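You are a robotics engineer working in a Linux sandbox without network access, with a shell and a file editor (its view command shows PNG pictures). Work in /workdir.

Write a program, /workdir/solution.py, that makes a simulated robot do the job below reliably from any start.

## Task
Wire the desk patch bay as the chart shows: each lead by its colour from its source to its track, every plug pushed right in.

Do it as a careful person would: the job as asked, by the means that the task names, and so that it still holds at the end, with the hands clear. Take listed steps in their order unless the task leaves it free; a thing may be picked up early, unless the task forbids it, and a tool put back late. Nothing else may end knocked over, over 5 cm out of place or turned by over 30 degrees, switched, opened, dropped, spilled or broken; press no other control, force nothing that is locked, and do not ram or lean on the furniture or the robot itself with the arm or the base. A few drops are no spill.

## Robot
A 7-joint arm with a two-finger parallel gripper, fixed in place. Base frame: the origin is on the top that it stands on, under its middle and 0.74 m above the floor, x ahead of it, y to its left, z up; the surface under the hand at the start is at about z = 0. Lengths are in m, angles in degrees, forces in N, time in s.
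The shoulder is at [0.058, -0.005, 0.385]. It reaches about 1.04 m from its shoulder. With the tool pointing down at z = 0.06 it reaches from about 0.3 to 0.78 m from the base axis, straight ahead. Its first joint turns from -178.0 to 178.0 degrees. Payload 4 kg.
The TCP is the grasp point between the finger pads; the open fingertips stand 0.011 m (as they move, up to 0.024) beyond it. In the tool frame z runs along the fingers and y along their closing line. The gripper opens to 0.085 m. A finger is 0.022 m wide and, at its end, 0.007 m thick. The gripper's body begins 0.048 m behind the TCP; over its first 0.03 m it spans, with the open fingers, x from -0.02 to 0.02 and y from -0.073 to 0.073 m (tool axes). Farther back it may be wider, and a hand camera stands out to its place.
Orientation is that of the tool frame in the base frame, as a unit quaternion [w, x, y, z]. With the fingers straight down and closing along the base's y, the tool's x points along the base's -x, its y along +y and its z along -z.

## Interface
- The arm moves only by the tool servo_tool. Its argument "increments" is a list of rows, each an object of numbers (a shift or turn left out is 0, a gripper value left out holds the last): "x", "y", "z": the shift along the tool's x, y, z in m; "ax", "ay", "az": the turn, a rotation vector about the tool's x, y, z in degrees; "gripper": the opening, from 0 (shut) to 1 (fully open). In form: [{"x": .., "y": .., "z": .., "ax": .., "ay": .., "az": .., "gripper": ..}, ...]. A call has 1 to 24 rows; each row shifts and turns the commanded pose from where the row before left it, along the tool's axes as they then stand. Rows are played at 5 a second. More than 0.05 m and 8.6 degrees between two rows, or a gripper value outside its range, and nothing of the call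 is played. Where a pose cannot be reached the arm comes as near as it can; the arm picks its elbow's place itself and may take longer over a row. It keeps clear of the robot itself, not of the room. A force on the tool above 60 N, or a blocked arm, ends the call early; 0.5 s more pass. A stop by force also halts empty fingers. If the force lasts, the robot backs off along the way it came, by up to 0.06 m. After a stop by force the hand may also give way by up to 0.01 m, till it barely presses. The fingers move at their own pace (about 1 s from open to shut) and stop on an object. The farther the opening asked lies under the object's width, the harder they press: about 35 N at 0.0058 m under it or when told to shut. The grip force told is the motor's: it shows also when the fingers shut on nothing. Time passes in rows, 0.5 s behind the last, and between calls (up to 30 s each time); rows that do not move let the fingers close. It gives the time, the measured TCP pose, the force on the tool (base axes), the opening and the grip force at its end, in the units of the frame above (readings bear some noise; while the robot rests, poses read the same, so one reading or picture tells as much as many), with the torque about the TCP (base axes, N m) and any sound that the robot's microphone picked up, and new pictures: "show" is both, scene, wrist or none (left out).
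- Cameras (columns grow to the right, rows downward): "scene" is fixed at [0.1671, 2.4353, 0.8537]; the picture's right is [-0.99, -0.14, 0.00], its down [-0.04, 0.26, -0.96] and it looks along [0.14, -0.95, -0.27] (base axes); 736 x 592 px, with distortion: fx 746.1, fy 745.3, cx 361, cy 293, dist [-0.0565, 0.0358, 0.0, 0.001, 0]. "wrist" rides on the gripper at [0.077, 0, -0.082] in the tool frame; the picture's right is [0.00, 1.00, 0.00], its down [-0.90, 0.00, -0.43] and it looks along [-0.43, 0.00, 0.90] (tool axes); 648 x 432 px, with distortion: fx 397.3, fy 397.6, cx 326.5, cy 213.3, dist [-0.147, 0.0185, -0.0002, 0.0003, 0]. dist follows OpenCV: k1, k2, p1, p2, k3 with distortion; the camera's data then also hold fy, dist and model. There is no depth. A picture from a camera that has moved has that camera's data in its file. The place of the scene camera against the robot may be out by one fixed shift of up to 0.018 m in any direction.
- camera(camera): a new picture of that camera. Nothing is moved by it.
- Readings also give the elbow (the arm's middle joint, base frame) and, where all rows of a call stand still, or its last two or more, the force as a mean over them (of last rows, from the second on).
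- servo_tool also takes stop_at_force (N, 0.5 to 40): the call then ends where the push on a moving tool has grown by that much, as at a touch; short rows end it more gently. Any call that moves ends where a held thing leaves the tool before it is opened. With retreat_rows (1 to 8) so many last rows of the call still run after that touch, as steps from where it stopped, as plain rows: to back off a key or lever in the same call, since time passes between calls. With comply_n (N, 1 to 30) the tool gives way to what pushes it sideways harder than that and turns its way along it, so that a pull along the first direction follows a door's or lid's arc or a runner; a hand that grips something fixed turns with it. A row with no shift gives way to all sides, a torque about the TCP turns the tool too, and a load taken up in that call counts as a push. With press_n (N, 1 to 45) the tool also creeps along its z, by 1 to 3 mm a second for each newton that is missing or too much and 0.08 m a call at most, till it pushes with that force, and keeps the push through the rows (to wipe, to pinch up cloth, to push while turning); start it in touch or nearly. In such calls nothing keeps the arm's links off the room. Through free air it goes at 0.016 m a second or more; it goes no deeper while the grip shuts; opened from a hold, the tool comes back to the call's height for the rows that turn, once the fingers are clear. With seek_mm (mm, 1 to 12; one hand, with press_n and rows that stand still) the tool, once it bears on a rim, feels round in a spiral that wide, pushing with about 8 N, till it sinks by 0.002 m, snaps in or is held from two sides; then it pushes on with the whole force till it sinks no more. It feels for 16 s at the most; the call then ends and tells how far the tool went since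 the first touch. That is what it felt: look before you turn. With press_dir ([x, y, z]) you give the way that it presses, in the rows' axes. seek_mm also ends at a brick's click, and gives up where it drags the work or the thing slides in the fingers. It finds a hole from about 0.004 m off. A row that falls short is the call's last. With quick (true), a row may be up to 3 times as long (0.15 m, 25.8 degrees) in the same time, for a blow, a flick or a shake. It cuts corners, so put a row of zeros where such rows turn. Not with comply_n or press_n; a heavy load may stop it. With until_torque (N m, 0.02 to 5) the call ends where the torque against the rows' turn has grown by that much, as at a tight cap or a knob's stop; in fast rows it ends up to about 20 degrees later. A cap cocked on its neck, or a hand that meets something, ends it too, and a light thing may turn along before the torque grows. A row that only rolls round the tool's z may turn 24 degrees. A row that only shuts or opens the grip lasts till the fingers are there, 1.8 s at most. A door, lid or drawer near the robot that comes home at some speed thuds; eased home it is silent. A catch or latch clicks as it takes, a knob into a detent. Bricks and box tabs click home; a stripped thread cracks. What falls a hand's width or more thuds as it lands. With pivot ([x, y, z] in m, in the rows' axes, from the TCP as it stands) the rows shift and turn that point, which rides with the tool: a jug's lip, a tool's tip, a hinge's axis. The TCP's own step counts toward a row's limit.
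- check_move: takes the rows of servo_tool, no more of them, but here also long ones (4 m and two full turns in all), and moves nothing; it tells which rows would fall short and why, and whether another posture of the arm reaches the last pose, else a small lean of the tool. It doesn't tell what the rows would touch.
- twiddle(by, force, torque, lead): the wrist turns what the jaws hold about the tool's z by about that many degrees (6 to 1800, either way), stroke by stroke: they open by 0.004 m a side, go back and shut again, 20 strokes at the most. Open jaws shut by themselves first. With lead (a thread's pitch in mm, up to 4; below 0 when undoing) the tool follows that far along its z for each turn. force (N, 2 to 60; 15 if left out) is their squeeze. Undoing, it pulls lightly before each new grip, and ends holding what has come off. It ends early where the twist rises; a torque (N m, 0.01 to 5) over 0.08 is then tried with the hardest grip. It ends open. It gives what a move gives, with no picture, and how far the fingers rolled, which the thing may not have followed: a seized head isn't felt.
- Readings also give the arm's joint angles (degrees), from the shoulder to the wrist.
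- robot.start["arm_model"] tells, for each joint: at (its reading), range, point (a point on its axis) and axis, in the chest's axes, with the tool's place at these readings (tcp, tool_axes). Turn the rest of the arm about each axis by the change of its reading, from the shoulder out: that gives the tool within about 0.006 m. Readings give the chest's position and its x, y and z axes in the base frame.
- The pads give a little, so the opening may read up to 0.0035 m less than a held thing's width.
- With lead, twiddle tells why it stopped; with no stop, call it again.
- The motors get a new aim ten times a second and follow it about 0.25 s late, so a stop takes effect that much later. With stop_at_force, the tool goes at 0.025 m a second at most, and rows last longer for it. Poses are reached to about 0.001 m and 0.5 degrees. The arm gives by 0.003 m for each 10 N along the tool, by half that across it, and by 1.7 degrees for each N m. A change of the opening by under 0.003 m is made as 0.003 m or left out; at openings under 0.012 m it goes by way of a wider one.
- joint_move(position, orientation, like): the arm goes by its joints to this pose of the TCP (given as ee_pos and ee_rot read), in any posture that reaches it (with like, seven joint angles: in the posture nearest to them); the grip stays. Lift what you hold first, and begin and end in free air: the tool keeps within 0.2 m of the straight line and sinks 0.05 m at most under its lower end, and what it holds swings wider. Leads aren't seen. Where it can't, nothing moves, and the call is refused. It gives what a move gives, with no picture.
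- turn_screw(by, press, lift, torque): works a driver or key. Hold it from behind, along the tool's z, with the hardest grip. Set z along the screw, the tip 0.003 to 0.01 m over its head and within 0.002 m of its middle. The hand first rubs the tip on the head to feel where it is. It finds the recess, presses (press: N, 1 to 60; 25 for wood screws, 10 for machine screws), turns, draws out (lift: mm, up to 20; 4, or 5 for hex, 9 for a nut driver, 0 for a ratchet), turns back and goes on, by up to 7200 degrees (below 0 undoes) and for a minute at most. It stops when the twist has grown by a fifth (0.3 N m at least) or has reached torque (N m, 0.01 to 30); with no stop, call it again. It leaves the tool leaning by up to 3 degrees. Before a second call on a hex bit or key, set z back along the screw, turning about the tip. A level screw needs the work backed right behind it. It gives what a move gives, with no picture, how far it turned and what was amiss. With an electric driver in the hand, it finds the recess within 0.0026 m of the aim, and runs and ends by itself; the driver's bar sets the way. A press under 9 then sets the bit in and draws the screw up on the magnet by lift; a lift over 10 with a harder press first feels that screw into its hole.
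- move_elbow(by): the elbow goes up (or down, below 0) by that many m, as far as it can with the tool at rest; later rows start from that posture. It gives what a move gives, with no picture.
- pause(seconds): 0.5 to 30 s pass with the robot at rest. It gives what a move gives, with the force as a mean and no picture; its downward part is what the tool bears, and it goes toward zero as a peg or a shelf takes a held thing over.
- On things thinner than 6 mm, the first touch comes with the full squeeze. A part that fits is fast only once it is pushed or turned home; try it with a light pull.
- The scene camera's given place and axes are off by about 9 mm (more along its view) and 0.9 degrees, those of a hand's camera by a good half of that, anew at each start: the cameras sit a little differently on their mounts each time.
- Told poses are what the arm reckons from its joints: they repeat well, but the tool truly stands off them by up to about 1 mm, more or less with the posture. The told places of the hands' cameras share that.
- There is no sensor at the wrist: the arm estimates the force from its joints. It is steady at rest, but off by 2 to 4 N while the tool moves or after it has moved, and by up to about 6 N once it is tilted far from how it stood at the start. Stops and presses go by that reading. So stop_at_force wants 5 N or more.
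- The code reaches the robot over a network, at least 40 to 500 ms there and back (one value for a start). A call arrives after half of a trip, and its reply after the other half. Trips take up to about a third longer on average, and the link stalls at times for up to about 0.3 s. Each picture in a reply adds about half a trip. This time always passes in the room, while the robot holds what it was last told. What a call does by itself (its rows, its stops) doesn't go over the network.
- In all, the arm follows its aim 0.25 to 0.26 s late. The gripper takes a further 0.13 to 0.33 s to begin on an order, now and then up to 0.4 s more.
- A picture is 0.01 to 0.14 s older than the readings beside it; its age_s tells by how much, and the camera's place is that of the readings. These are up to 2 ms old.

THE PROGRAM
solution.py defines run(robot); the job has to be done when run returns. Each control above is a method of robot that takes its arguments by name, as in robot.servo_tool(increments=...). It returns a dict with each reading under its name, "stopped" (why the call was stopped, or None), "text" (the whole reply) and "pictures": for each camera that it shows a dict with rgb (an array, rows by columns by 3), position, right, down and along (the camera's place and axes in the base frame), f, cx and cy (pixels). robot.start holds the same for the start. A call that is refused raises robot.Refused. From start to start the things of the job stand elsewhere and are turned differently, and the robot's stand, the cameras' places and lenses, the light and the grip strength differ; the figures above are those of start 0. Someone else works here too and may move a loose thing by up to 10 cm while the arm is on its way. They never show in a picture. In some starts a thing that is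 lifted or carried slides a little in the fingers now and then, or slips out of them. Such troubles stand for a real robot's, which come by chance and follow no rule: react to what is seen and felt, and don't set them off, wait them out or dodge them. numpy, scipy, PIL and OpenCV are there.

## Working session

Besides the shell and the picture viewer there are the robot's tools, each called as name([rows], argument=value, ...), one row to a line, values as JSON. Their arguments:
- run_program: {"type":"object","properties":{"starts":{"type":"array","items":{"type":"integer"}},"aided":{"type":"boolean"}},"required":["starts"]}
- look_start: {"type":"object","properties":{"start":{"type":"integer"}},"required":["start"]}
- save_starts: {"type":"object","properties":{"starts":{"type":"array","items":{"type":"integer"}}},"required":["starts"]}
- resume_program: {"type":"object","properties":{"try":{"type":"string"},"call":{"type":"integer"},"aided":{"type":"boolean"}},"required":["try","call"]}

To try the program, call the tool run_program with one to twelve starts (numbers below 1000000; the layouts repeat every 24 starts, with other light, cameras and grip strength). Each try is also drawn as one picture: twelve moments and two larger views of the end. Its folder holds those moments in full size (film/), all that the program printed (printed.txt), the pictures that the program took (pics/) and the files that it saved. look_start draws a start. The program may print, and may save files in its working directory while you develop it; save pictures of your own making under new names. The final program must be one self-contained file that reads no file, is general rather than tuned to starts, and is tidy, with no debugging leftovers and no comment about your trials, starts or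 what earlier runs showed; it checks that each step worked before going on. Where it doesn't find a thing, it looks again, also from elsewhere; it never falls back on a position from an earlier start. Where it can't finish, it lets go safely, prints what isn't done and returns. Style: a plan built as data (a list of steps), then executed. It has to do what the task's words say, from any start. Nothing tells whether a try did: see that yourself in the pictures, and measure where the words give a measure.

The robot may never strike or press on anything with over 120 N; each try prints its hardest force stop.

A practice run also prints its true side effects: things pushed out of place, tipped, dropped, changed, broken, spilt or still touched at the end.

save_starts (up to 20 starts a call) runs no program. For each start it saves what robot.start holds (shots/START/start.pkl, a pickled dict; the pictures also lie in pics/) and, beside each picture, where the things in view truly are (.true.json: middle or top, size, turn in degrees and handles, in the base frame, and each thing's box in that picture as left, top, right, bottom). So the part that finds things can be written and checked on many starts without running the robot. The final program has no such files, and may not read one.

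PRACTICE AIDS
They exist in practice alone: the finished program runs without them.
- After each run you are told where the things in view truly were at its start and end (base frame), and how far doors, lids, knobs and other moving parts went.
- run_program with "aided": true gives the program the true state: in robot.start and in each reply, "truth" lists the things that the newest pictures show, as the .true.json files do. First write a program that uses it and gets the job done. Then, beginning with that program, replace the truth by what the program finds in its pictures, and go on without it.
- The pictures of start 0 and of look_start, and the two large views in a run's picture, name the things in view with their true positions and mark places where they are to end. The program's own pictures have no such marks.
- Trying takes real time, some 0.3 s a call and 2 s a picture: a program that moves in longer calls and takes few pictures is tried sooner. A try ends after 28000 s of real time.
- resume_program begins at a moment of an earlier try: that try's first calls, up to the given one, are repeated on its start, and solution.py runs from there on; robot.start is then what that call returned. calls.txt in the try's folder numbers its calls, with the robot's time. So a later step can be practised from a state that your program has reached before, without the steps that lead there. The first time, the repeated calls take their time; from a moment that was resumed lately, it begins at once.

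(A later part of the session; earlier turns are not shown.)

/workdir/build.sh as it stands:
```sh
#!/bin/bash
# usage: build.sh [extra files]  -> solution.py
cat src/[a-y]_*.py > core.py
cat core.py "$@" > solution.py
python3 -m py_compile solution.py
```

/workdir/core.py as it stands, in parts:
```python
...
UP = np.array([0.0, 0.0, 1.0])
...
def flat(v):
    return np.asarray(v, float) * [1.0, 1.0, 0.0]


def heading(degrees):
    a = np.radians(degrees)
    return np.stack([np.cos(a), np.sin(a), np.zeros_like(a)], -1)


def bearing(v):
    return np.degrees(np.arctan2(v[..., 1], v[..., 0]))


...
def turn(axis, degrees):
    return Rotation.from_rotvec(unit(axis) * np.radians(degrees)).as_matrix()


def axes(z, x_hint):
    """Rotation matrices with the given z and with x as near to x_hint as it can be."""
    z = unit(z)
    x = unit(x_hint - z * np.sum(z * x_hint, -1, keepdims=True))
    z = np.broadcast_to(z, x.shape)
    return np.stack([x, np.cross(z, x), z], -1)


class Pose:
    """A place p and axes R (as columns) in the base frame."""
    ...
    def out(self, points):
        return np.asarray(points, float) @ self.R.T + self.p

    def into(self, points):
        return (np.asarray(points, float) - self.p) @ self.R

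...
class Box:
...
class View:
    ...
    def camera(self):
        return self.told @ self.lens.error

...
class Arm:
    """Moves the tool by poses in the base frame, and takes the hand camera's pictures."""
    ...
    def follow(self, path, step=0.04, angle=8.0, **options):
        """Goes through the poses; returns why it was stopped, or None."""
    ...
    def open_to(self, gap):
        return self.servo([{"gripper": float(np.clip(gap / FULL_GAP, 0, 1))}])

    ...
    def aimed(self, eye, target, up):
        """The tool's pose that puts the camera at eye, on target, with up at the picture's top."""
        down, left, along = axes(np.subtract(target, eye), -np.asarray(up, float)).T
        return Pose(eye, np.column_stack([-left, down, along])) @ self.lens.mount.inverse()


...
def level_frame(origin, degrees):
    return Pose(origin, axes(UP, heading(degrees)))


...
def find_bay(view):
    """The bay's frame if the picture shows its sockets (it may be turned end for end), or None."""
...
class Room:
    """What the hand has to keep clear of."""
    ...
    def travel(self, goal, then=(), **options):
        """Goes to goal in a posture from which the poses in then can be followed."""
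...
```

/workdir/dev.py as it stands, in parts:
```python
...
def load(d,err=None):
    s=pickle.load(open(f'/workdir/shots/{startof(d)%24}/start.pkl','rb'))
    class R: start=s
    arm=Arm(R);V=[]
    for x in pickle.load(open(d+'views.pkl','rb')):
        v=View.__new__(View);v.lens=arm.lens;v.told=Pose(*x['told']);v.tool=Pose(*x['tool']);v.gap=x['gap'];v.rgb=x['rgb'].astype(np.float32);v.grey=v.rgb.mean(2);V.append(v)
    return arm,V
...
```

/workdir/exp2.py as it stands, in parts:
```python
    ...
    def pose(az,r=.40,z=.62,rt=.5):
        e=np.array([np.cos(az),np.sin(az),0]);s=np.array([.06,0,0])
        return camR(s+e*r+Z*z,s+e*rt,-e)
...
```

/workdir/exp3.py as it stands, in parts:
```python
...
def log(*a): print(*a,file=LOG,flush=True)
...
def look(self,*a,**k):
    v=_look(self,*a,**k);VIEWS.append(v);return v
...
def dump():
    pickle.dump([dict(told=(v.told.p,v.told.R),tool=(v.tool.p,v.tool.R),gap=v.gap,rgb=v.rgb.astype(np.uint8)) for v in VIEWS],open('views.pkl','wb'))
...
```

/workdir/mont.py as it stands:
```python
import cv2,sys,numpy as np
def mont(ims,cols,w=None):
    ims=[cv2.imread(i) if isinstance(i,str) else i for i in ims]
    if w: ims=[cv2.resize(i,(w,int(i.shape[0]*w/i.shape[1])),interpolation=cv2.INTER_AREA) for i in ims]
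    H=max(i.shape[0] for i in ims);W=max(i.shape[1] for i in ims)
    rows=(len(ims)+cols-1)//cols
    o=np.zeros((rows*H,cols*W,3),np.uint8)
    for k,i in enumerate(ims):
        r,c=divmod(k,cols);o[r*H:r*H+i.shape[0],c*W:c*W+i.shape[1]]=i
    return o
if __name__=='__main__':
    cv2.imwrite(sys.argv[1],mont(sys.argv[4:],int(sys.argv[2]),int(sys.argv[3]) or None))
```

```bash
cd /workdir && python3 mont.py v/m0.png 4 460 $(for i in 0 1 2 3 4 5 6 7 8 9 10 11; do ls shots/$i/pics/*wrist.png | head -1; done) && python3 - <<'E'
import json,glob
f=glob.glob('shots/4/pics/*scene*.true.json')[0]
d=json.load(open(f))
print(json.dumps(d)[:2500])
E
ls shots/4 shots/4/pics; ls runs; ls runs/012_start1 runs/012_start1/pics
```

```text
{"time_s": 0.0, "things": [{"name": "red patch lead", "centre": [0.755, 0.265, 0.003], "corners": [[0.735, 0.348, 0.006], [0.696, 0.326, 0.006], [0.766, 0.199, 0.003], [0.8, 0.212, 0.003]], "top_z": 0.006, "box": [271, 309, 298, 325]}, {"name": "red plug", "centre": [0.718, 0.378, 0.006], "size": [0.013, 0.013, 0.073], "yaw": -150.0, "tilt": 90, "foot_top_z": [0.0, 0.013], "box": [261, 323, 271, 332]}, {"name": "red plug", "centre": [0.679, 0.356, 0.006], "size": [0.013, 0.013, 0.073], "yaw": -151.0, "tilt": 90, "foot_top_z": [0.0, 0.013], "box": [271, 325, 281, 335]}, {"name": "yellow patch lead", "centre": [0.349, 0.032, 0.025], "corners": [[0.401, 0.019, 0.056], [0.299, 0.093, 0.007], [0.274, 0.055, 0.006], [0.376, -0.019, 0.033]], "top_z": 0.056, "box": [384, 320, 402, 347]}, {"name": "yellow plug", "centre": [0.27, 0.112, 0.006], "size": [0.013, 0.013, 0.073], "yaw": -124.0, "tilt": 90, "foot_top_z": [0.0, 0.013], "box": [388, 347, 393, 359]}, {"name": "yellow plug", "centre": [0.246, 0.074, 0.007], "size": [0.013, 0.013, 0.073], "yaw": -124.0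, "tilt": 90, "foot_top_z": [0.0, 0.013], "box": [400, 347, 404, 354]}, {"name": "green patch lead", "centre": [0.902, 0.33, 0.003], "corners": [[0.963, 0.3, 0.003], [0.857, 0.401, 0.006], [0.827, 0.368, 0.006], [0.935, 0.274, 0.003]], "top_z": 0.006, "box": [243, 300, 262, 316]}, {"name": "green plug", "centre": [0.831, 0.424, 0.006], "size": [0.013, 0.013, 0.073], "yaw": -131.0, "tilt": 90, "foot_top_z": [0.0, 0.013], "box": [240, 315, 244, 325]}, {"name": "green plug", "centre": [0.801, 0.391, 0.006], "size": [0.013, 0.013, 0.073], "yaw": -131.0, "tilt": 90, "foot_top_z": [0.0, 0.013], "box": [250, 315, 255, 325]}, {"name": "blue plug", "centre": [0.233, -0.284, 0.006], "size": [0.013, 0.013, 0.073], "yaw": -120.0, "tilt": 90, "foot_top_z": [0.0, 0.013], "box": [468, 321, 475, 330]}, {"name": "white patch lead", "centre": [0.424, -0.178, 0.003], "corners": [[0.492, -0.176, 0.003], [0.351, -0.137, 0.006], [0.34, -0.181, 0.006], [0.474, -0.216, 0.003]], "top_z": 0.006, "box": [408, 308, 434, 325]}, {"name": "white plug", "centre": [0.317, -0.129, 0.006], "size": [0.013, 0.013, 0.073], "yaw": -103.0, "tilt": 90, "foot_top_z": [0.0, 0.013], "box": [424, 325, 434, 334]}, {"name": "orange patch lead", "centre": [0.513, 0.189, 0.024], "corners": [[0.563, 0.248, 0.006], [0.561, 0.259, 0.007], [0.47, 0.139, 0.027], [0.472, 0.138, 0.039]], "top_z": 0.062, "box": [314, 320, 353, 337]}, {"name": "orange plug", "centre": [
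shots/4:
pics
start.pkl

shots/4/pics:
000_scene.json
000_scene.png
000_scene.true.json
000_wrist.json
000_wrist.png
000_wrist.true.json
002_start1
004_start13
005_start13
006_start13
007_start13
008_start13
009_start13
010_start0
011_start1
012_start1
013_start1
014_start1
runs/012_start1:
calls.txt
film
film.png
log.txt
pics
printed.txt
solution.py
views.pkl

runs/012_start1/pics:
000_scene.json
000_scene.png
000_wrist.json
000_wrist.png
008_wrist.json
008_wrist.png
011_wrist.json
011_wrist.png
016_wrist.json
016_wrist.png
023_wrist.json
023_wrist.png
036_wrist.json
036_wrist.png
037_scene.json
037_scene.png
040_wrist.json
040_wrist.png
043_wrist.json
043_wrist.png
048_wrist.json
048_wrist.png
049_scene.json
049_scene.png
057_wrist.json
057_wrist.png
060_wrist.json
060_wrist.png
065_wrist.json
065_wrist.png
068_wrist.json
068_wrist.png
071_wrist.json
071_wrist.png
072_scene.json
072_scene.png
075_wrist.json
075_wrist.png
077_wrist.json
077_wrist.png
083_wrist.json
083_wrist.png
084_scene.json
084_scene.png
```

View /workdir/v/m0.png

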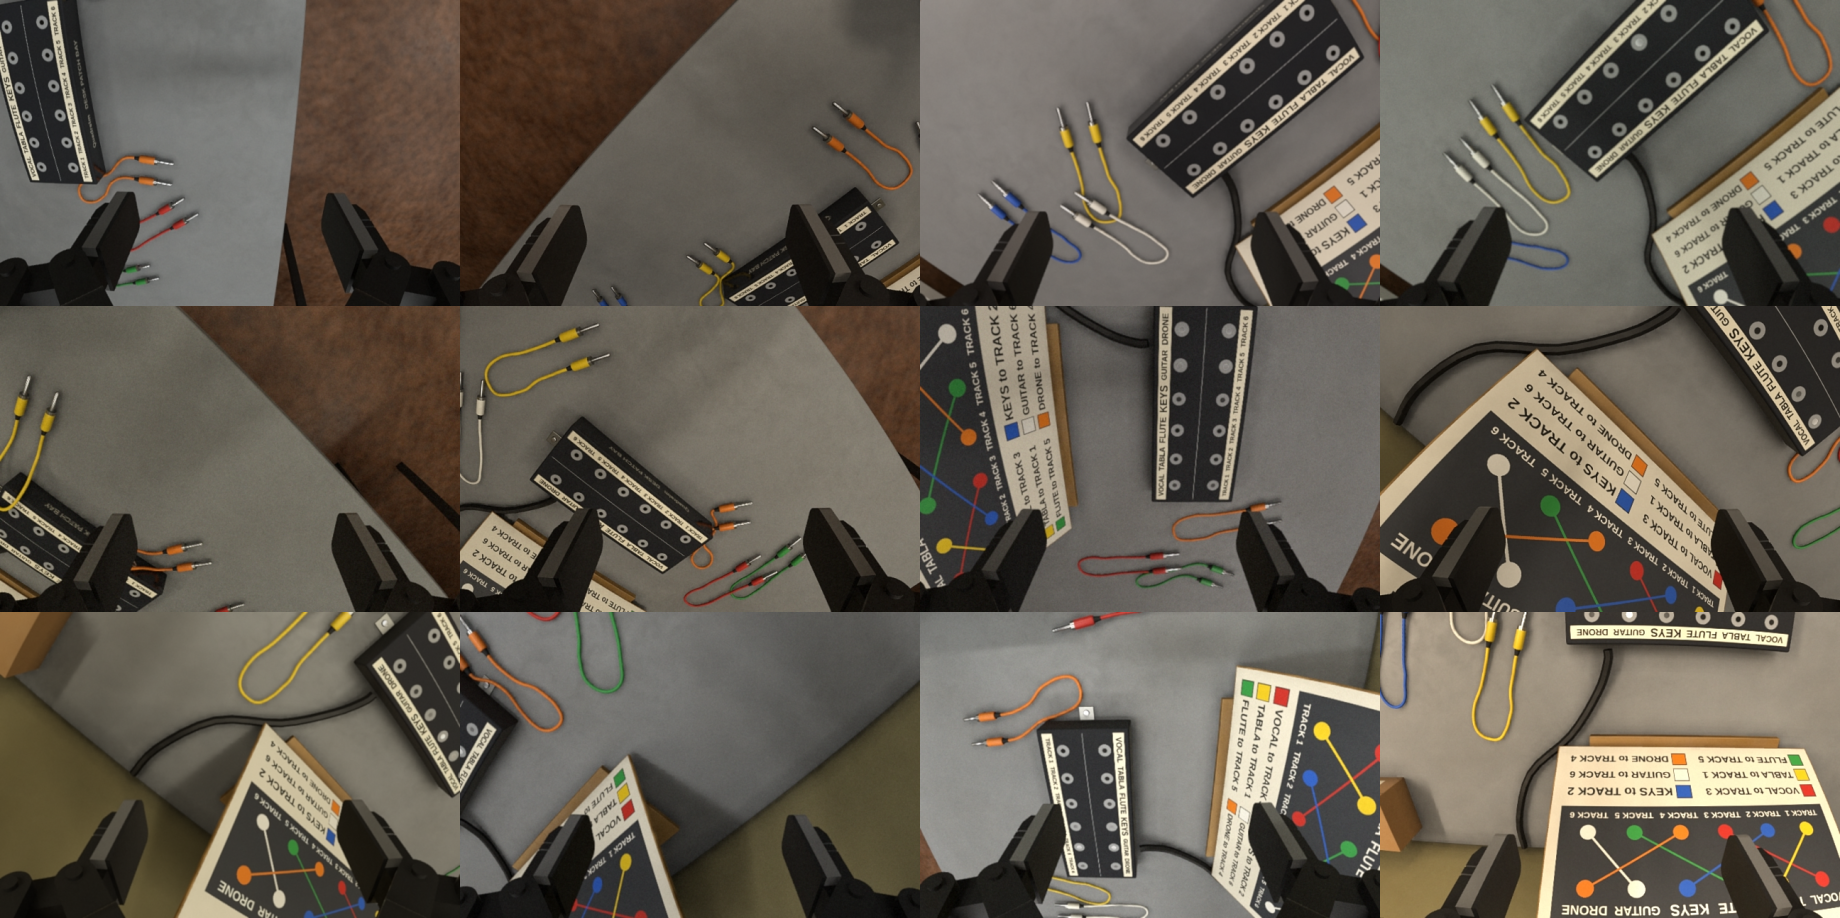

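```bash
cd /workdir && python3 mont.py v/m1.png 3 640 $(ls runs/012_start1/pics/*wrist.png | sed -n '2,13p')
```

```text
(no output)
```

View /workdir/v/m1.png

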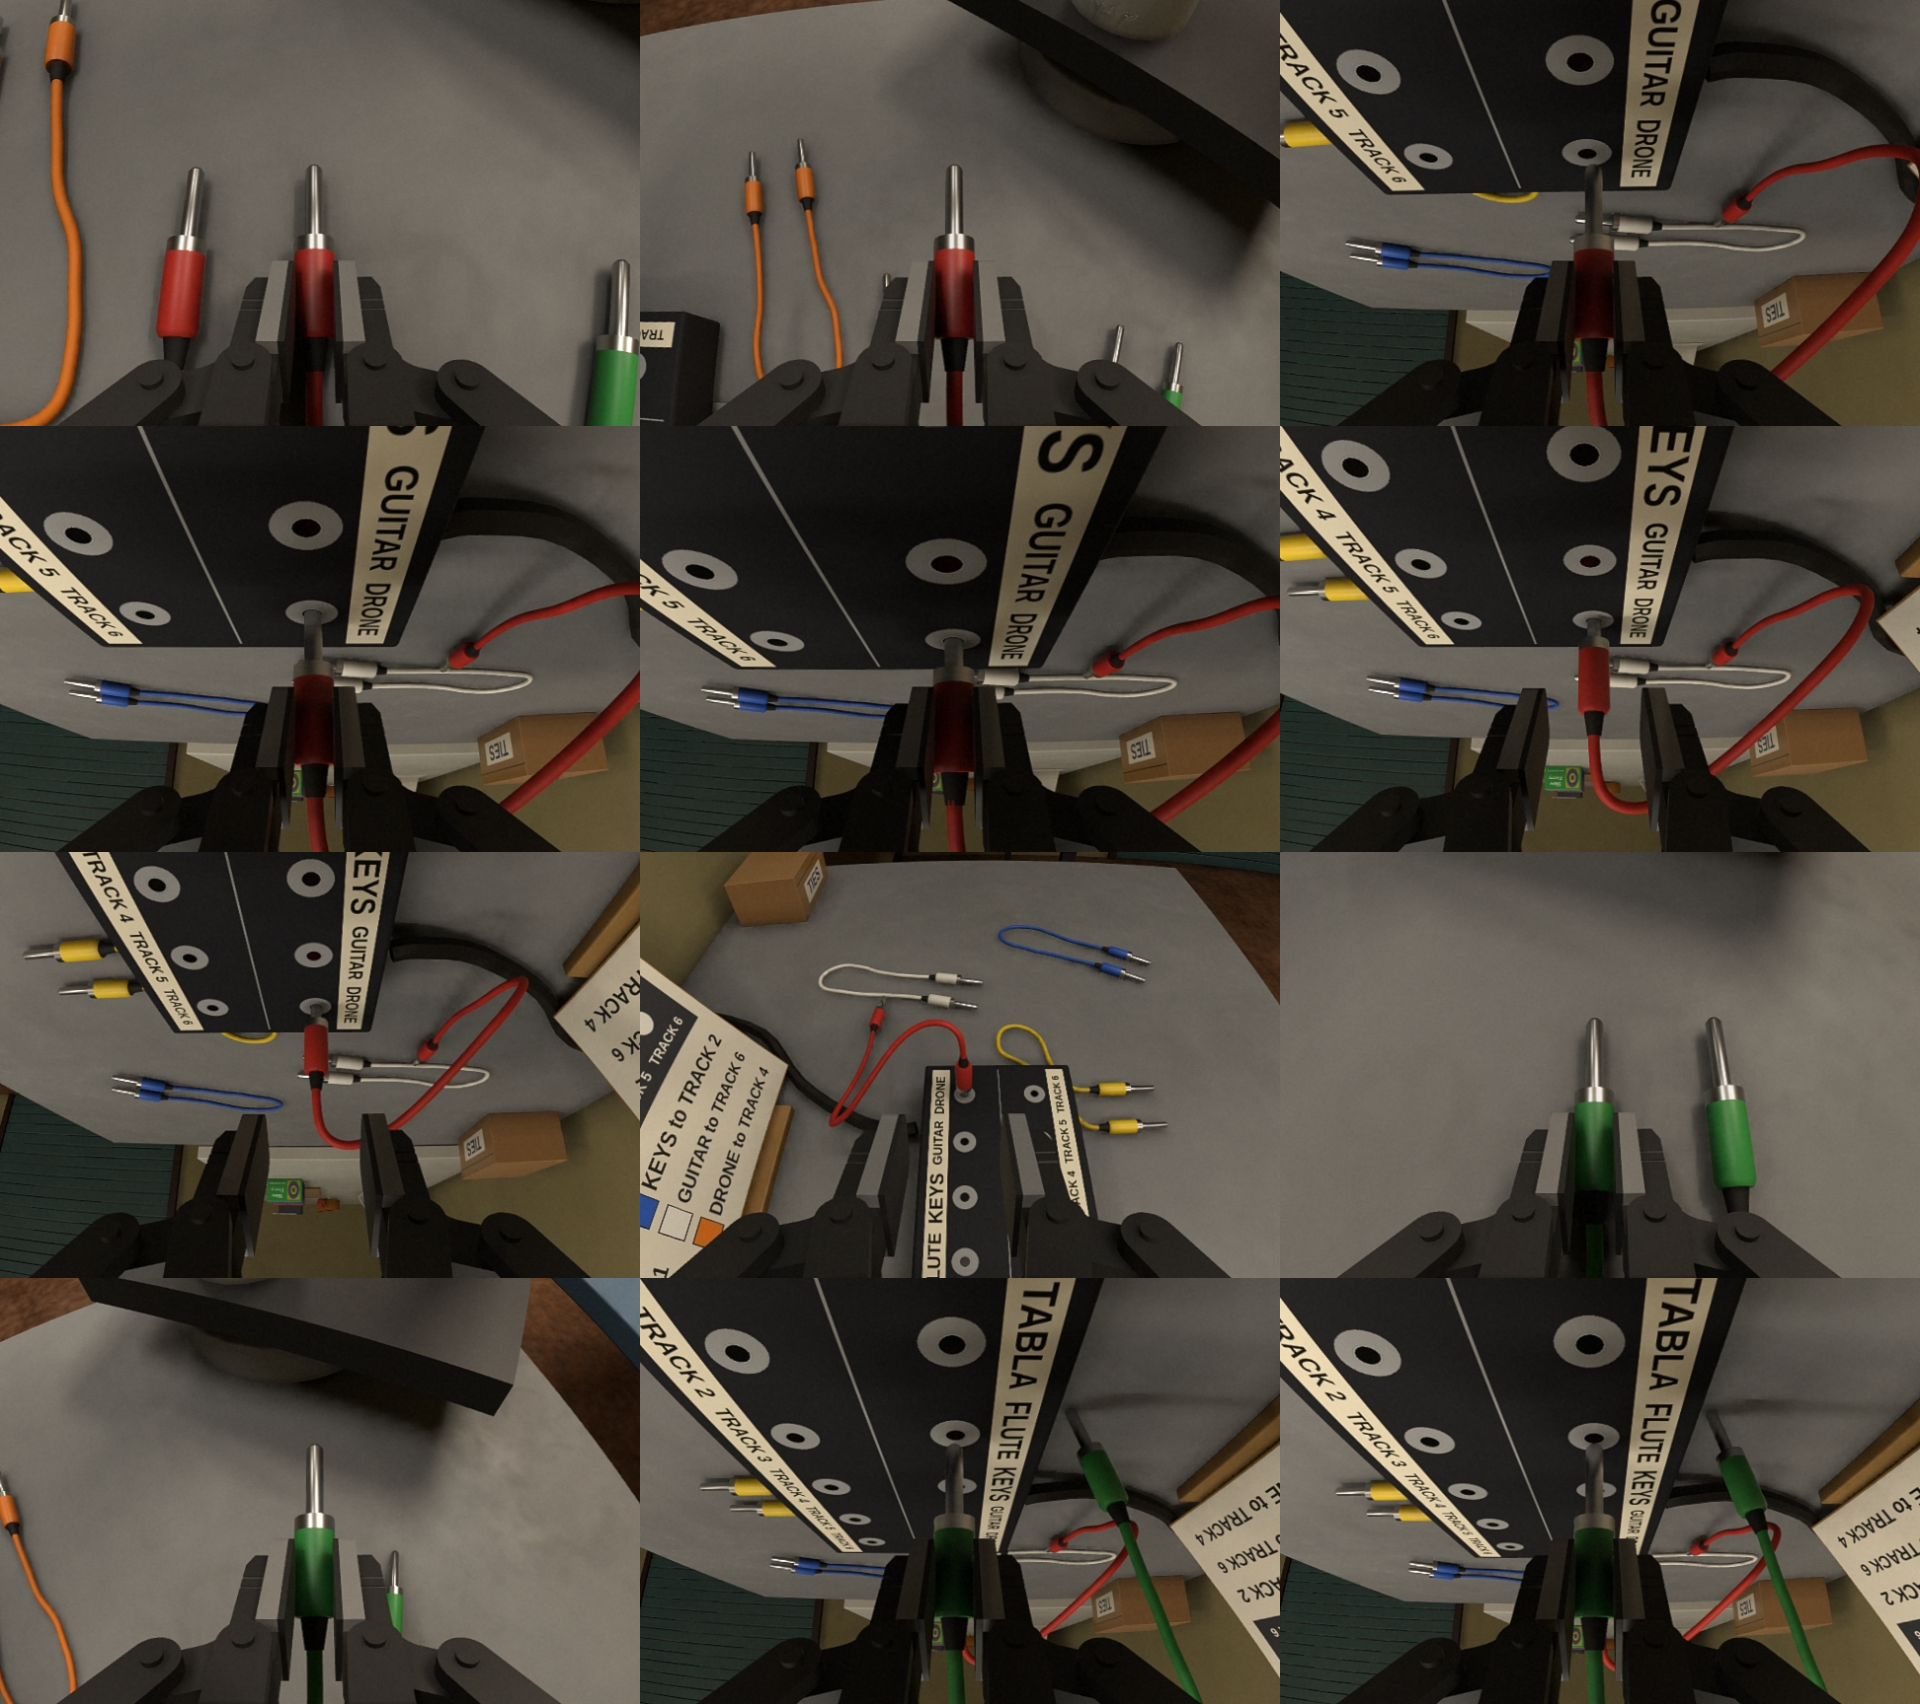

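```bash
cd /workdir && python3 - <<'E'
import json,glob,numpy as np
for s in range(24):
    d=json.load(open(f'shots/{s}/pics/000_scene.true.json'));c=json.load(open(f'shots/{s}/pics/000_scene.json'))
    w=json.load(open(f'shots/{s}/pics/000_wrist.true.json'))
    T={(t['name'],tuple(t['centre'])):t for t in d['things']+w['things']}
    bay=[t for t in T.values() if 'bay' in t['name']]
    print(s,np.round(c['position'],2),sum('plug' in k[0] for k in T),[(b['centre'],b.get('yaw')) for b in bay][:1])
print(set(k[0] for k in T))
E
```

```text
0 [0.17 2.44 0.85] 10 []
1 [ 0.4  -0.49  0.69] 10 []
2 [ 0.06 -0.63  0.7 ] 10 []
3 [-0.49 -1.89  1.39] 10 []
4 [-1.56  1.71  1.45] 10 []
5 [-1.68  2.25  1.47] 10 []
6 [-0.15  1.03  1.23] 10 []
7 [-1.24  0.97  1.2 ] 8 []
8 [-1.88  2.64  1.24] 2 []
9 [ 0.56 -0.92  1.53] 10 []
10 [ 1.18 -1.2   1.04] 10 []
11 [0.23 0.64 0.69] 10 []
12 [0.39 0.65 0.53] 10 []
13 [0.07 0.49 0.53] 10 []
14 [ 0.23 -0.48  0.69] 10 []
15 [0.39 0.65 0.69] 10 []
16 [0.06 0.63 0.7 ] 10 []
17 [-1.6   1.71  1.54] 10 []
18 [ 0.03 -1.59  1.12] 10 []
19 [0.39 0.49 0.69] 10 []
20 [ 0.52 -0.97  1.43] 10 []
21 [0.4  0.5  0.69] 10 []
22 [-0.18  0.89  1.17] 11 []
23 [-1.51  1.92  1.58] 10 []
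{'yellow plug', 'yellow patch lead', 'blue plug', 'orange patch lead', 'red patch lead', 'blue patch lead', 'orange plug', 'red plug', 'white patch lead', 'green plug', 'green patch lead', 'white plug'}
```

```bash
cd /workdir && cat > exp6.py <<'E'
def scene(arm): return arm.robot.camera(camera='scene')
def pdir(t):
    s=np.sin(np.radians(t['tilt']));return heading(np.float64(t['yaw']-90))*s-UP*np.cos(np.radians(t['tilt']))
def pick(arm,room,c,deg,al):
    d=heading(deg);tip=np.array([*c,.0065])+d*.0365
    R=axes(d*np.cos(np.radians(al))-UP*np.sin(np.radians(al)),UP)
    C=flat(tip-d*.052)+UP*.0008
    g=Pose(C-R@[-.011,0,.025],R)
    arm.open_to(.03)
    log(room.travel(g+UP*.07,[g]));arm.follow([g+UP*.01]);arm.follow([g]);log('at',arm.pose.p-g.p,arm.force)
    arm.open_to(0);log(arm.gap,arm.reply['grip_force'],arm.force)
    tt=arm.pose.into(tip)
    arm.follow([g+UP*.2]);
    return tt
def rep(arm,tt,name,e,tag):
    arm.robot.pause(seconds=1.5)
    T=[x for x in scene(arm)['truth'] if x['name']==name+' plug']
    A=arm.pose.out(tt);F=axes(UP,e)
    log(tag,'A tip',A,[(np.round((np.array(x['centre'])-A)@F,3),np.round(pdir(x)@F,2)) for x in T])
def run(robot):
    arm=Arm(robot);room=Room(arm)
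    bay=level_frame([0.5868,-0.1473,0.0453],-44.9)
    room.solids['bay']=Box((-.153,-.069,-.045),(.153,.069,.0),bay)
    room.solids['chart']=Box((-.25,.22,-.045),(.25,.5,.2),bay)
    al=45
    tt=pick(arm,room,(.307,.046),-139,al)
    rep(arm,tt,'red',heading(np.float64(-139)),'lifted')
    e=heading(np.float64(-30));P=np.array([.55,.02,.3])
    R=axes(-UP*np.cos(np.radians(al))+e*np.sin(np.radians(al)),-e)
    g=Pose(P-R@tt,R)
    log(room.travel(g,heights=(.3,)))
    rep(arm,tt,'red',e,'vertical')
    for tag,ax,an in [('boot to hand 25',np.cross(e,UP),25),('back',UP,0),('boot away 20',np.cross(e,UP),-20),('back',UP,0),('side+',e,25),('back',UP,0),('side-',e,-25),('back',UP,0)]:
        R2=turn(ax,an)@R
        arm.follow([Pose(P-R2@tt,R2)]);rep(arm,tt,'red',e,tag)
    dump()
E
./build.sh exp3.py exp6.py
```

```text
(no output)
```

run_program(starts=[1], aided=true)

```text
start 1: the program ran to its end; ended at 52 s after 37 calls; force stops 0; side effects: deskbay red a is still touched; picture: runs/015_start1/film.png
truly, at the start (base frame, m): red patch lead middle [0.409, 0.105, 0.003]; red plug middle [0.307, 0.046, 0.006], turned -49.0 degrees; red plug middle [0.336, 0.012, 0.006], turned -49.0 degrees; yellow patch lead middle [0.679, -0.316, 0.003]; yellow plug middle [0.565, -0.319, 0.006], turned -44.0 degrees; yellow plug middle [0.598, -0.35, 0.006], turned -44.0 degrees; green patch lead middle [0.368, 0.213, 0.003]; green plug middle [0.252, 0.19, 0.006], turned -67.0 degrees; green plug middle [0.269, 0.148, 0.006], turned -68.0 degrees; blue patch lead middle [0.818, -0.509, 0.003]; blue plug middle [0.701, -0.523, 0.006], turned -73.0 degrees; blue plug middle [0.714, -0.565, 0.006], turned -73.0 degrees; white patch lead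 middle [0.932, -0.267, 0.003]; white plug middle [0.824, -0.314, 0.006], turned -55.0 degrees; white plug middle [0.849, -0.351, 0.006], turned -55.0 degrees; orange patch lead middle [0.384, -0.049, 0.003]
truly, at the end (base frame, m): red patch lead middle [0.598, 0.006, 0.276]; red plug middle [0.55, 0.02, 0.336], turned -120.0 degrees; red plug middle [0.582, -0.027, 0.089], turned 39.0 degrees; yellow patch lead middle [0.679, -0.316, 0.003]; yellow plug middle [0.565, -0.319, 0.006], turned -44.0 degrees; yellow plug middle [0.598, -0.35, 0.006], turned -44.0 degrees; green patch lead middle [0.368, 0.213, 0.003]; green plug middle [0.252, 0.19, 0.006], turned -67.0 degrees; green plug middle [0.269, 0.148, 0.006], turned -68.0 degrees; blue patch lead middle [0.818, -0.509, 0.003]; blue plug middle [0.701, -0.523, 0.006], turned -73.0 degrees; blue plug middle [0.714, -0.565, 0.006], turned -73.0 degrees; white patch lead middle [0.932, -0.267, 0.003]; white plug middle [0.824, -0.314, 0.006], turned -55.0 degrees; white plug middle [0.849, -0.351, 0.006], turned -55.0 degrees; orange patch lead middle [0.384, -0.049, 0.003]
```

```bash
cd /workdir && cat runs/015_start1/log.txt; python3 mont.py v/m1.png 3 600 $(ls runs/015_start1/pics/*scene.png | sed -n '2,10p')
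```

```text
True
at [-0.0004 -0.0003  0.0007] [ 2.7 -2.   0.7]
0.0128 31.6 [ 2.53 -1.73  0.46]
lifted A tip [0.2787 0.023  0.2063] [(array([-0.036, -0.   , -0.   ]), array([ 1., -0., -0.])), (array([-0.034,  0.052, -0.19 ]), array([ 0.59,  0.71, -0.39]))]
True
vertical A tip [0.5501 0.0195 0.3001] [(array([-0.   ,  0.   ,  0.036]), array([-0.02,  0.  , -1.  ])), (array([ 0.055, -0.012, -0.202]), array([ 0.13, -0.06, -0.99]))]
boot to hand 25 A tip [0.5497 0.0196 0.2995] [(array([-0.015,  0.   ,  0.033]), array([-0.41,  0.01, -0.91])), (array([ 0.01 , -0.005, -0.206]), array([ 0.13, -0.06, -0.99]))]
back A tip [0.5499 0.0201 0.3008] [(array([ 0.   , -0.   ,  0.036]), array([-0.02,  0.  , -1.  ])), (array([ 0.057, -0.01 , -0.212]), array([ 0.1 , -0.03, -0.99]))]
boot away 20 A tip [0.5505 0.0202 0.3   ] [(array([ 0.012, -0.   ,  0.034]), array([-0.34,  0.  , -0.94])), (array([ 0.077, -0.009, -0.228]), array([ 0.1 , -0.02, -0.99]))]
back A tip [0.55   0.0203 0.2988] [(array([ 0.   , -0.   ,  0.036]), array([-0.02,  0.  , -1.  ])), (array([ 0.056, -0.011, -0.212]), array([ 0.1 , -0.03, -0.99]))]
side+ A tip [0.5499 0.0198 0.3003] [(array([-0.   , -0.015,  0.033]), array([-0.41,  0.01, -0.91])), (array([ 0.051, -0.048, -0.214]), array([ 0.08, -0.07, -0.99]))]
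back A tip [0.55   0.0201 0.3009] [(array([-0.   , -0.   ,  0.036]), array([-0.02,  0.  , -1.  ])), (array([ 0.057, -0.01 , -0.213]), array([ 0.1 , -0.03, -0.99]))]
side- A tip [0.5499 0.0198 0.2995] [(array([0.   , 0.015, 0.033]), array([-0.42,  0.  , -0.91])), (array([ 0.061,  0.055, -0.231]), array([ 0.03,  0.01, -1.  ]))]
back A tip [0.55   0.0205 0.2996] [(array([ 0.   , -0.   ,  0.036]), array([-0.02,  0.  , -1.  ])), (array([ 0.054, -0.031, -0.209]), array([ 0.16, -0.07, -0.98]))]
```

View /workdir/v/m1.png

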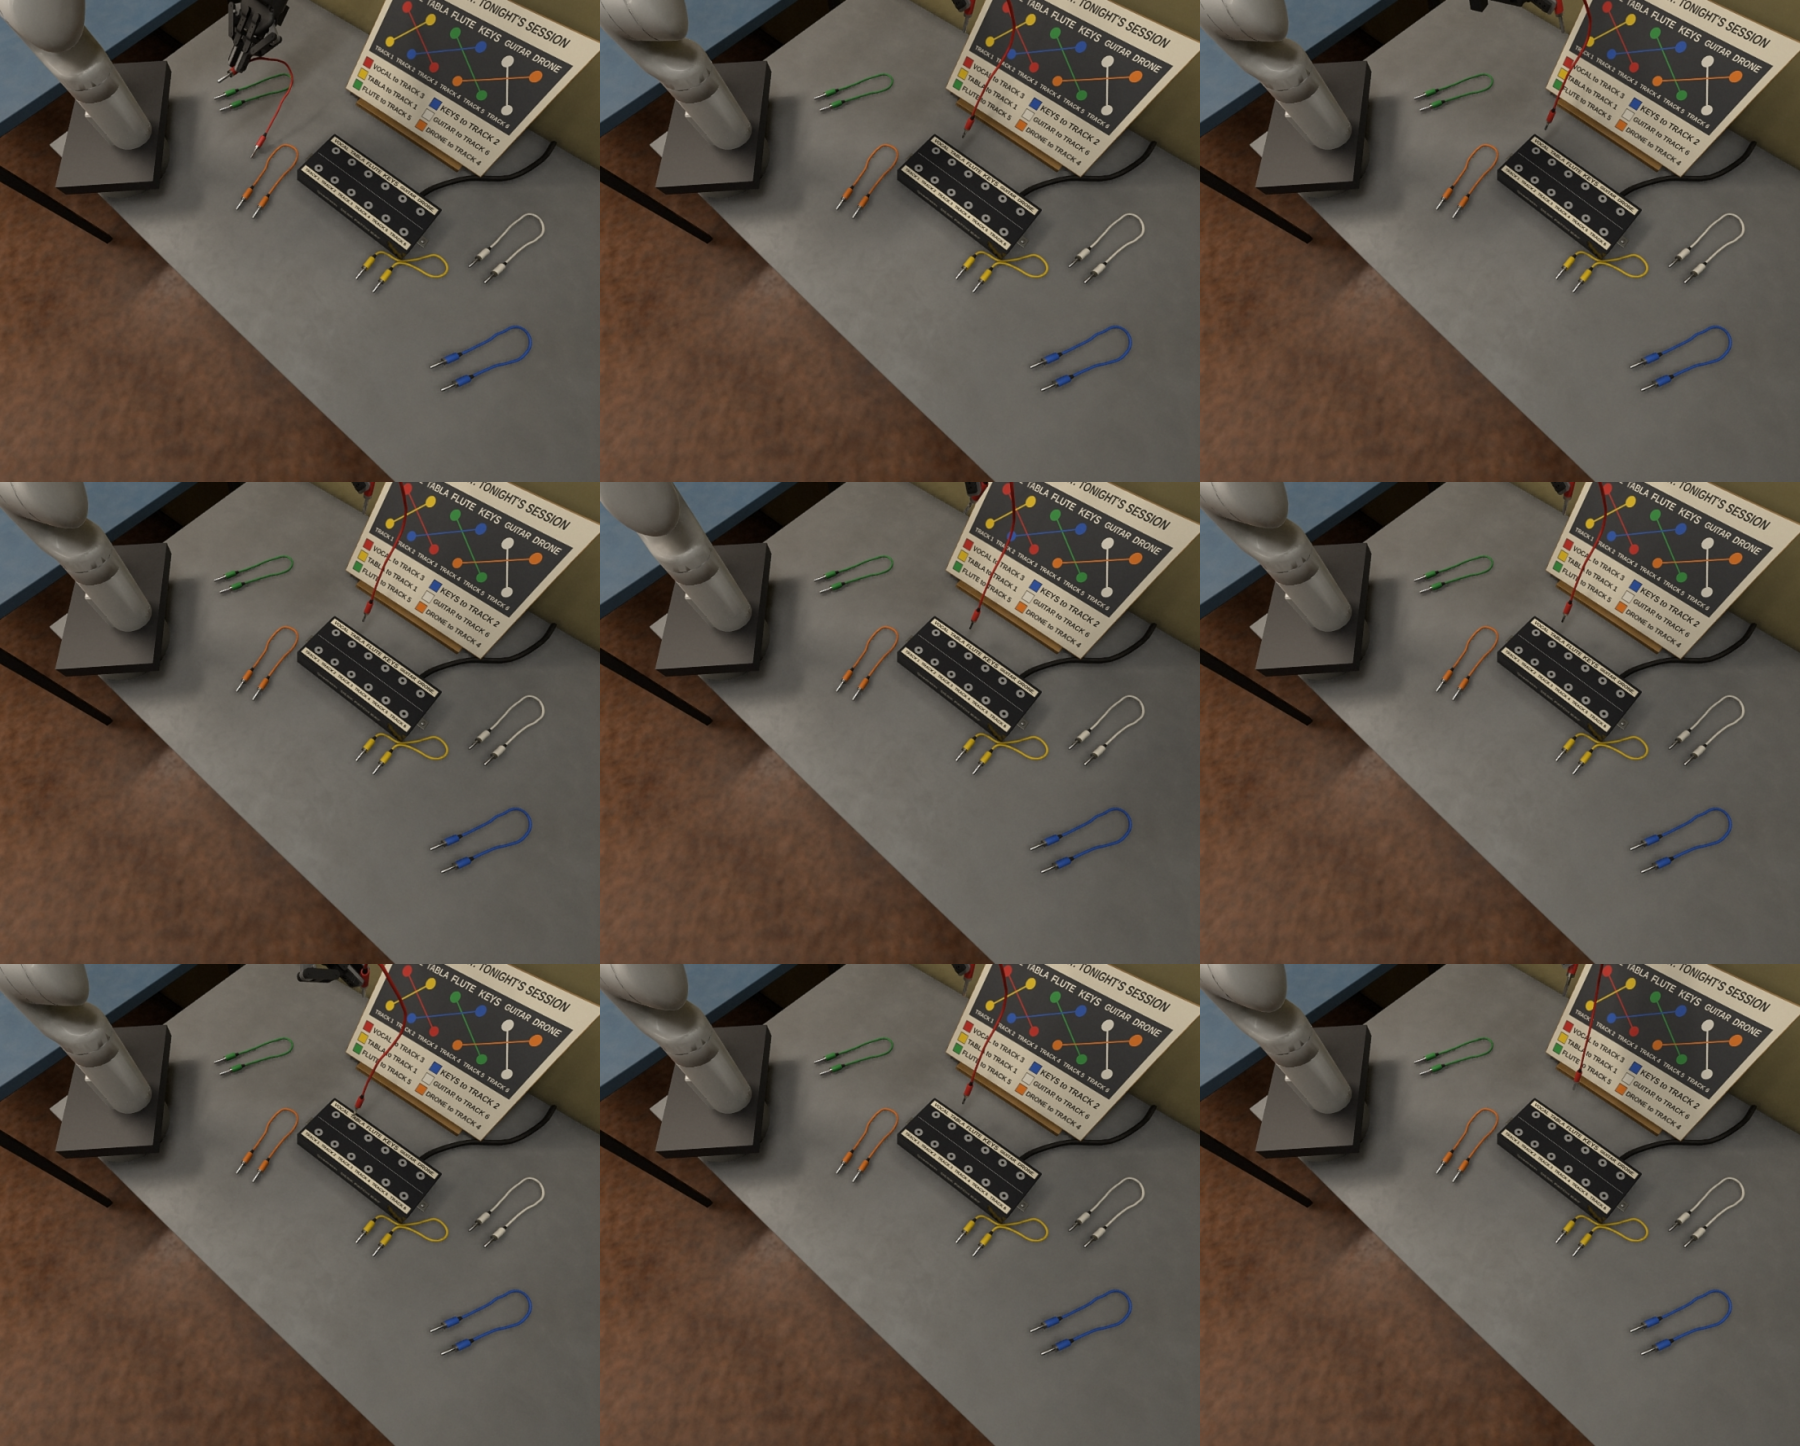

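```bash
cd /workdir && cut -c1-150 runs/014_start1/log.txt | head -45; cat > exp7.py <<'E'
def run(robot):
    arm=Arm(robot);room=Room(arm)
    sh=arm.joints.shoulder*[1,1,0]
    az0=bearing(arm.pose.p-sh)
    arm.open_to(.085)
    for d in (-45,0,45):
        e=heading(az0*.5+d)
        ok=room.travel(arm.aimed(sh+e*.40+UP*.62,sh+e*.46,e))
        v=arm.look();frame=find_bay(v);log('survey',az0,d,ok,arm.angles,frame and frame.p)
    dump()
E
./build.sh exp3.py exp7.py
```

```text
True
0 [ 0.7648 -0.9333 -2.5269] [-1.23  2.09  0.73] 0.0077 []
1 [ 0.5648 -1.0333 -5.6269] [-0.62  1.94  0.59] 0.0079 []
2 [ 0.4648 -0.9333 -8.5269] [-0.14  1.09  1.85] 0.0079 []
3 [ 0.4648 -0.9333 -9.2269] [-0.64  1.13  5.27] 0.0084 []
4 [ 0.4648 -0.9333 -9.4269] [-1.8   1.86  9.78] 0.0084 []
5 [ 0.4648 -1.2333 -9.7269] [-2.79  2.12 15.08] 0.0084 []
6 [  0.3648  -1.4333 -11.5269] [-3.51  2.04 18.01] 0.0084 []
7 [  0.3648  -1.1333 -14.3269] [-3.54  1.72 16.98] 0.0084 []
8 [  0.3648  -1.1333 -16.9269] [-4.    1.39 16.74] 0.0084 []
9 [  0.1648  -1.1333 -19.7269] [-4.84  1.62 17.79] 0.0084 []
10 [  0.0648  -1.1333 -19.8269] [-5.92  2.37 22.81] 0.0084 []
11 [ -0.0352  -1.0333 -19.9269] [-6.81  3.18 28.24] 0.0084 []
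12 [ -0.1352  -1.0333 -20.0269] [-7.68  3.99 33.51] 0.0084 []
13 [ -0.1352  -1.0333 -20.1269] [-8.32  4.5  37.32] 0.0084 []
14 [ -0.3352  -1.0333 -20.2269] [-9.52  5.36 42.59] 0.0084 []
15 [ -0.4352  -0.9333 -20.2269] [-10.34   5.87  47.6 ] 0.0084 []
[{'name': 'red plug', 'centre': [0.695, -0.211, 0.063], 'size': [0.013, 0.013, 0.073], 'yaw': -135.0, 'tilt': 1, 'foot_top_z': [0.026, 0.1]}, {'name':
True
0 [ 0.1911  0.0481 -2.9269] [-2.11  3.45  1.53] 0.0084 []
1 [-0.1089 -0.3519 -5.9269] [-1.66  2.46  2.62] 0.0088 []
2 [ 0.0911 -0.4519 -7.9269] [-1.25  2.78  4.8 ] 0.0088 []
3 [ 0.3911 -0.7519 -8.1269] [-2.04  3.25  8.55] 0.0088 []
4 [ 1.0911 -0.1519 -9.5269] [-2.7   3.08 11.42] 0.0165 []
5 [ 0.7911 -1.1519 -9.4269] [-3.3   3.1  13.18] 0.0128 []
6 [ 0.8911 -1.2519 -9.5269] [-5.28  3.85 17.5 ] 0.0128 []
7 [ 0.9911 -1.3519 -9.6269] [-6.93  4.48 21.85] 0.0128 []
8 [ 1.0911 -1.5519 -9.7269] [-8.69  5.04 25.83] 0.0128 []
9 [  1.3911  -1.6519 -10.3269] [-10.71   5.81  29.74] 0.0132 []
10 [  1.2911  -1.7519 -10.5269] [-11.99   5.31  33.24] 0.0132 []
11 [  1.2911  -1.7519 -10.6269] [-13.87   5.91  37.74] 0.0132 []
12 [  1.1911  -1.7519 -10.7269] [-15.67   6.5   42.25] 0.0132 []
13 [  1.0911  -1.8519 -10.8269] [-17.55   7.18  46.76] 0.0132 []
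14 [  0.7911  -1.9519 -10.7269] [-19.64   7.96  51.23] 0.0132 []
[{'name': 'red plug', 'centre': [0.694, -0.211, 0.052], 'size': [0.013, 0.013, 0.073], 'yaw': -133.0, 'tilt': 1, 'foot_top_z': [0.015, 0.088]}]
```

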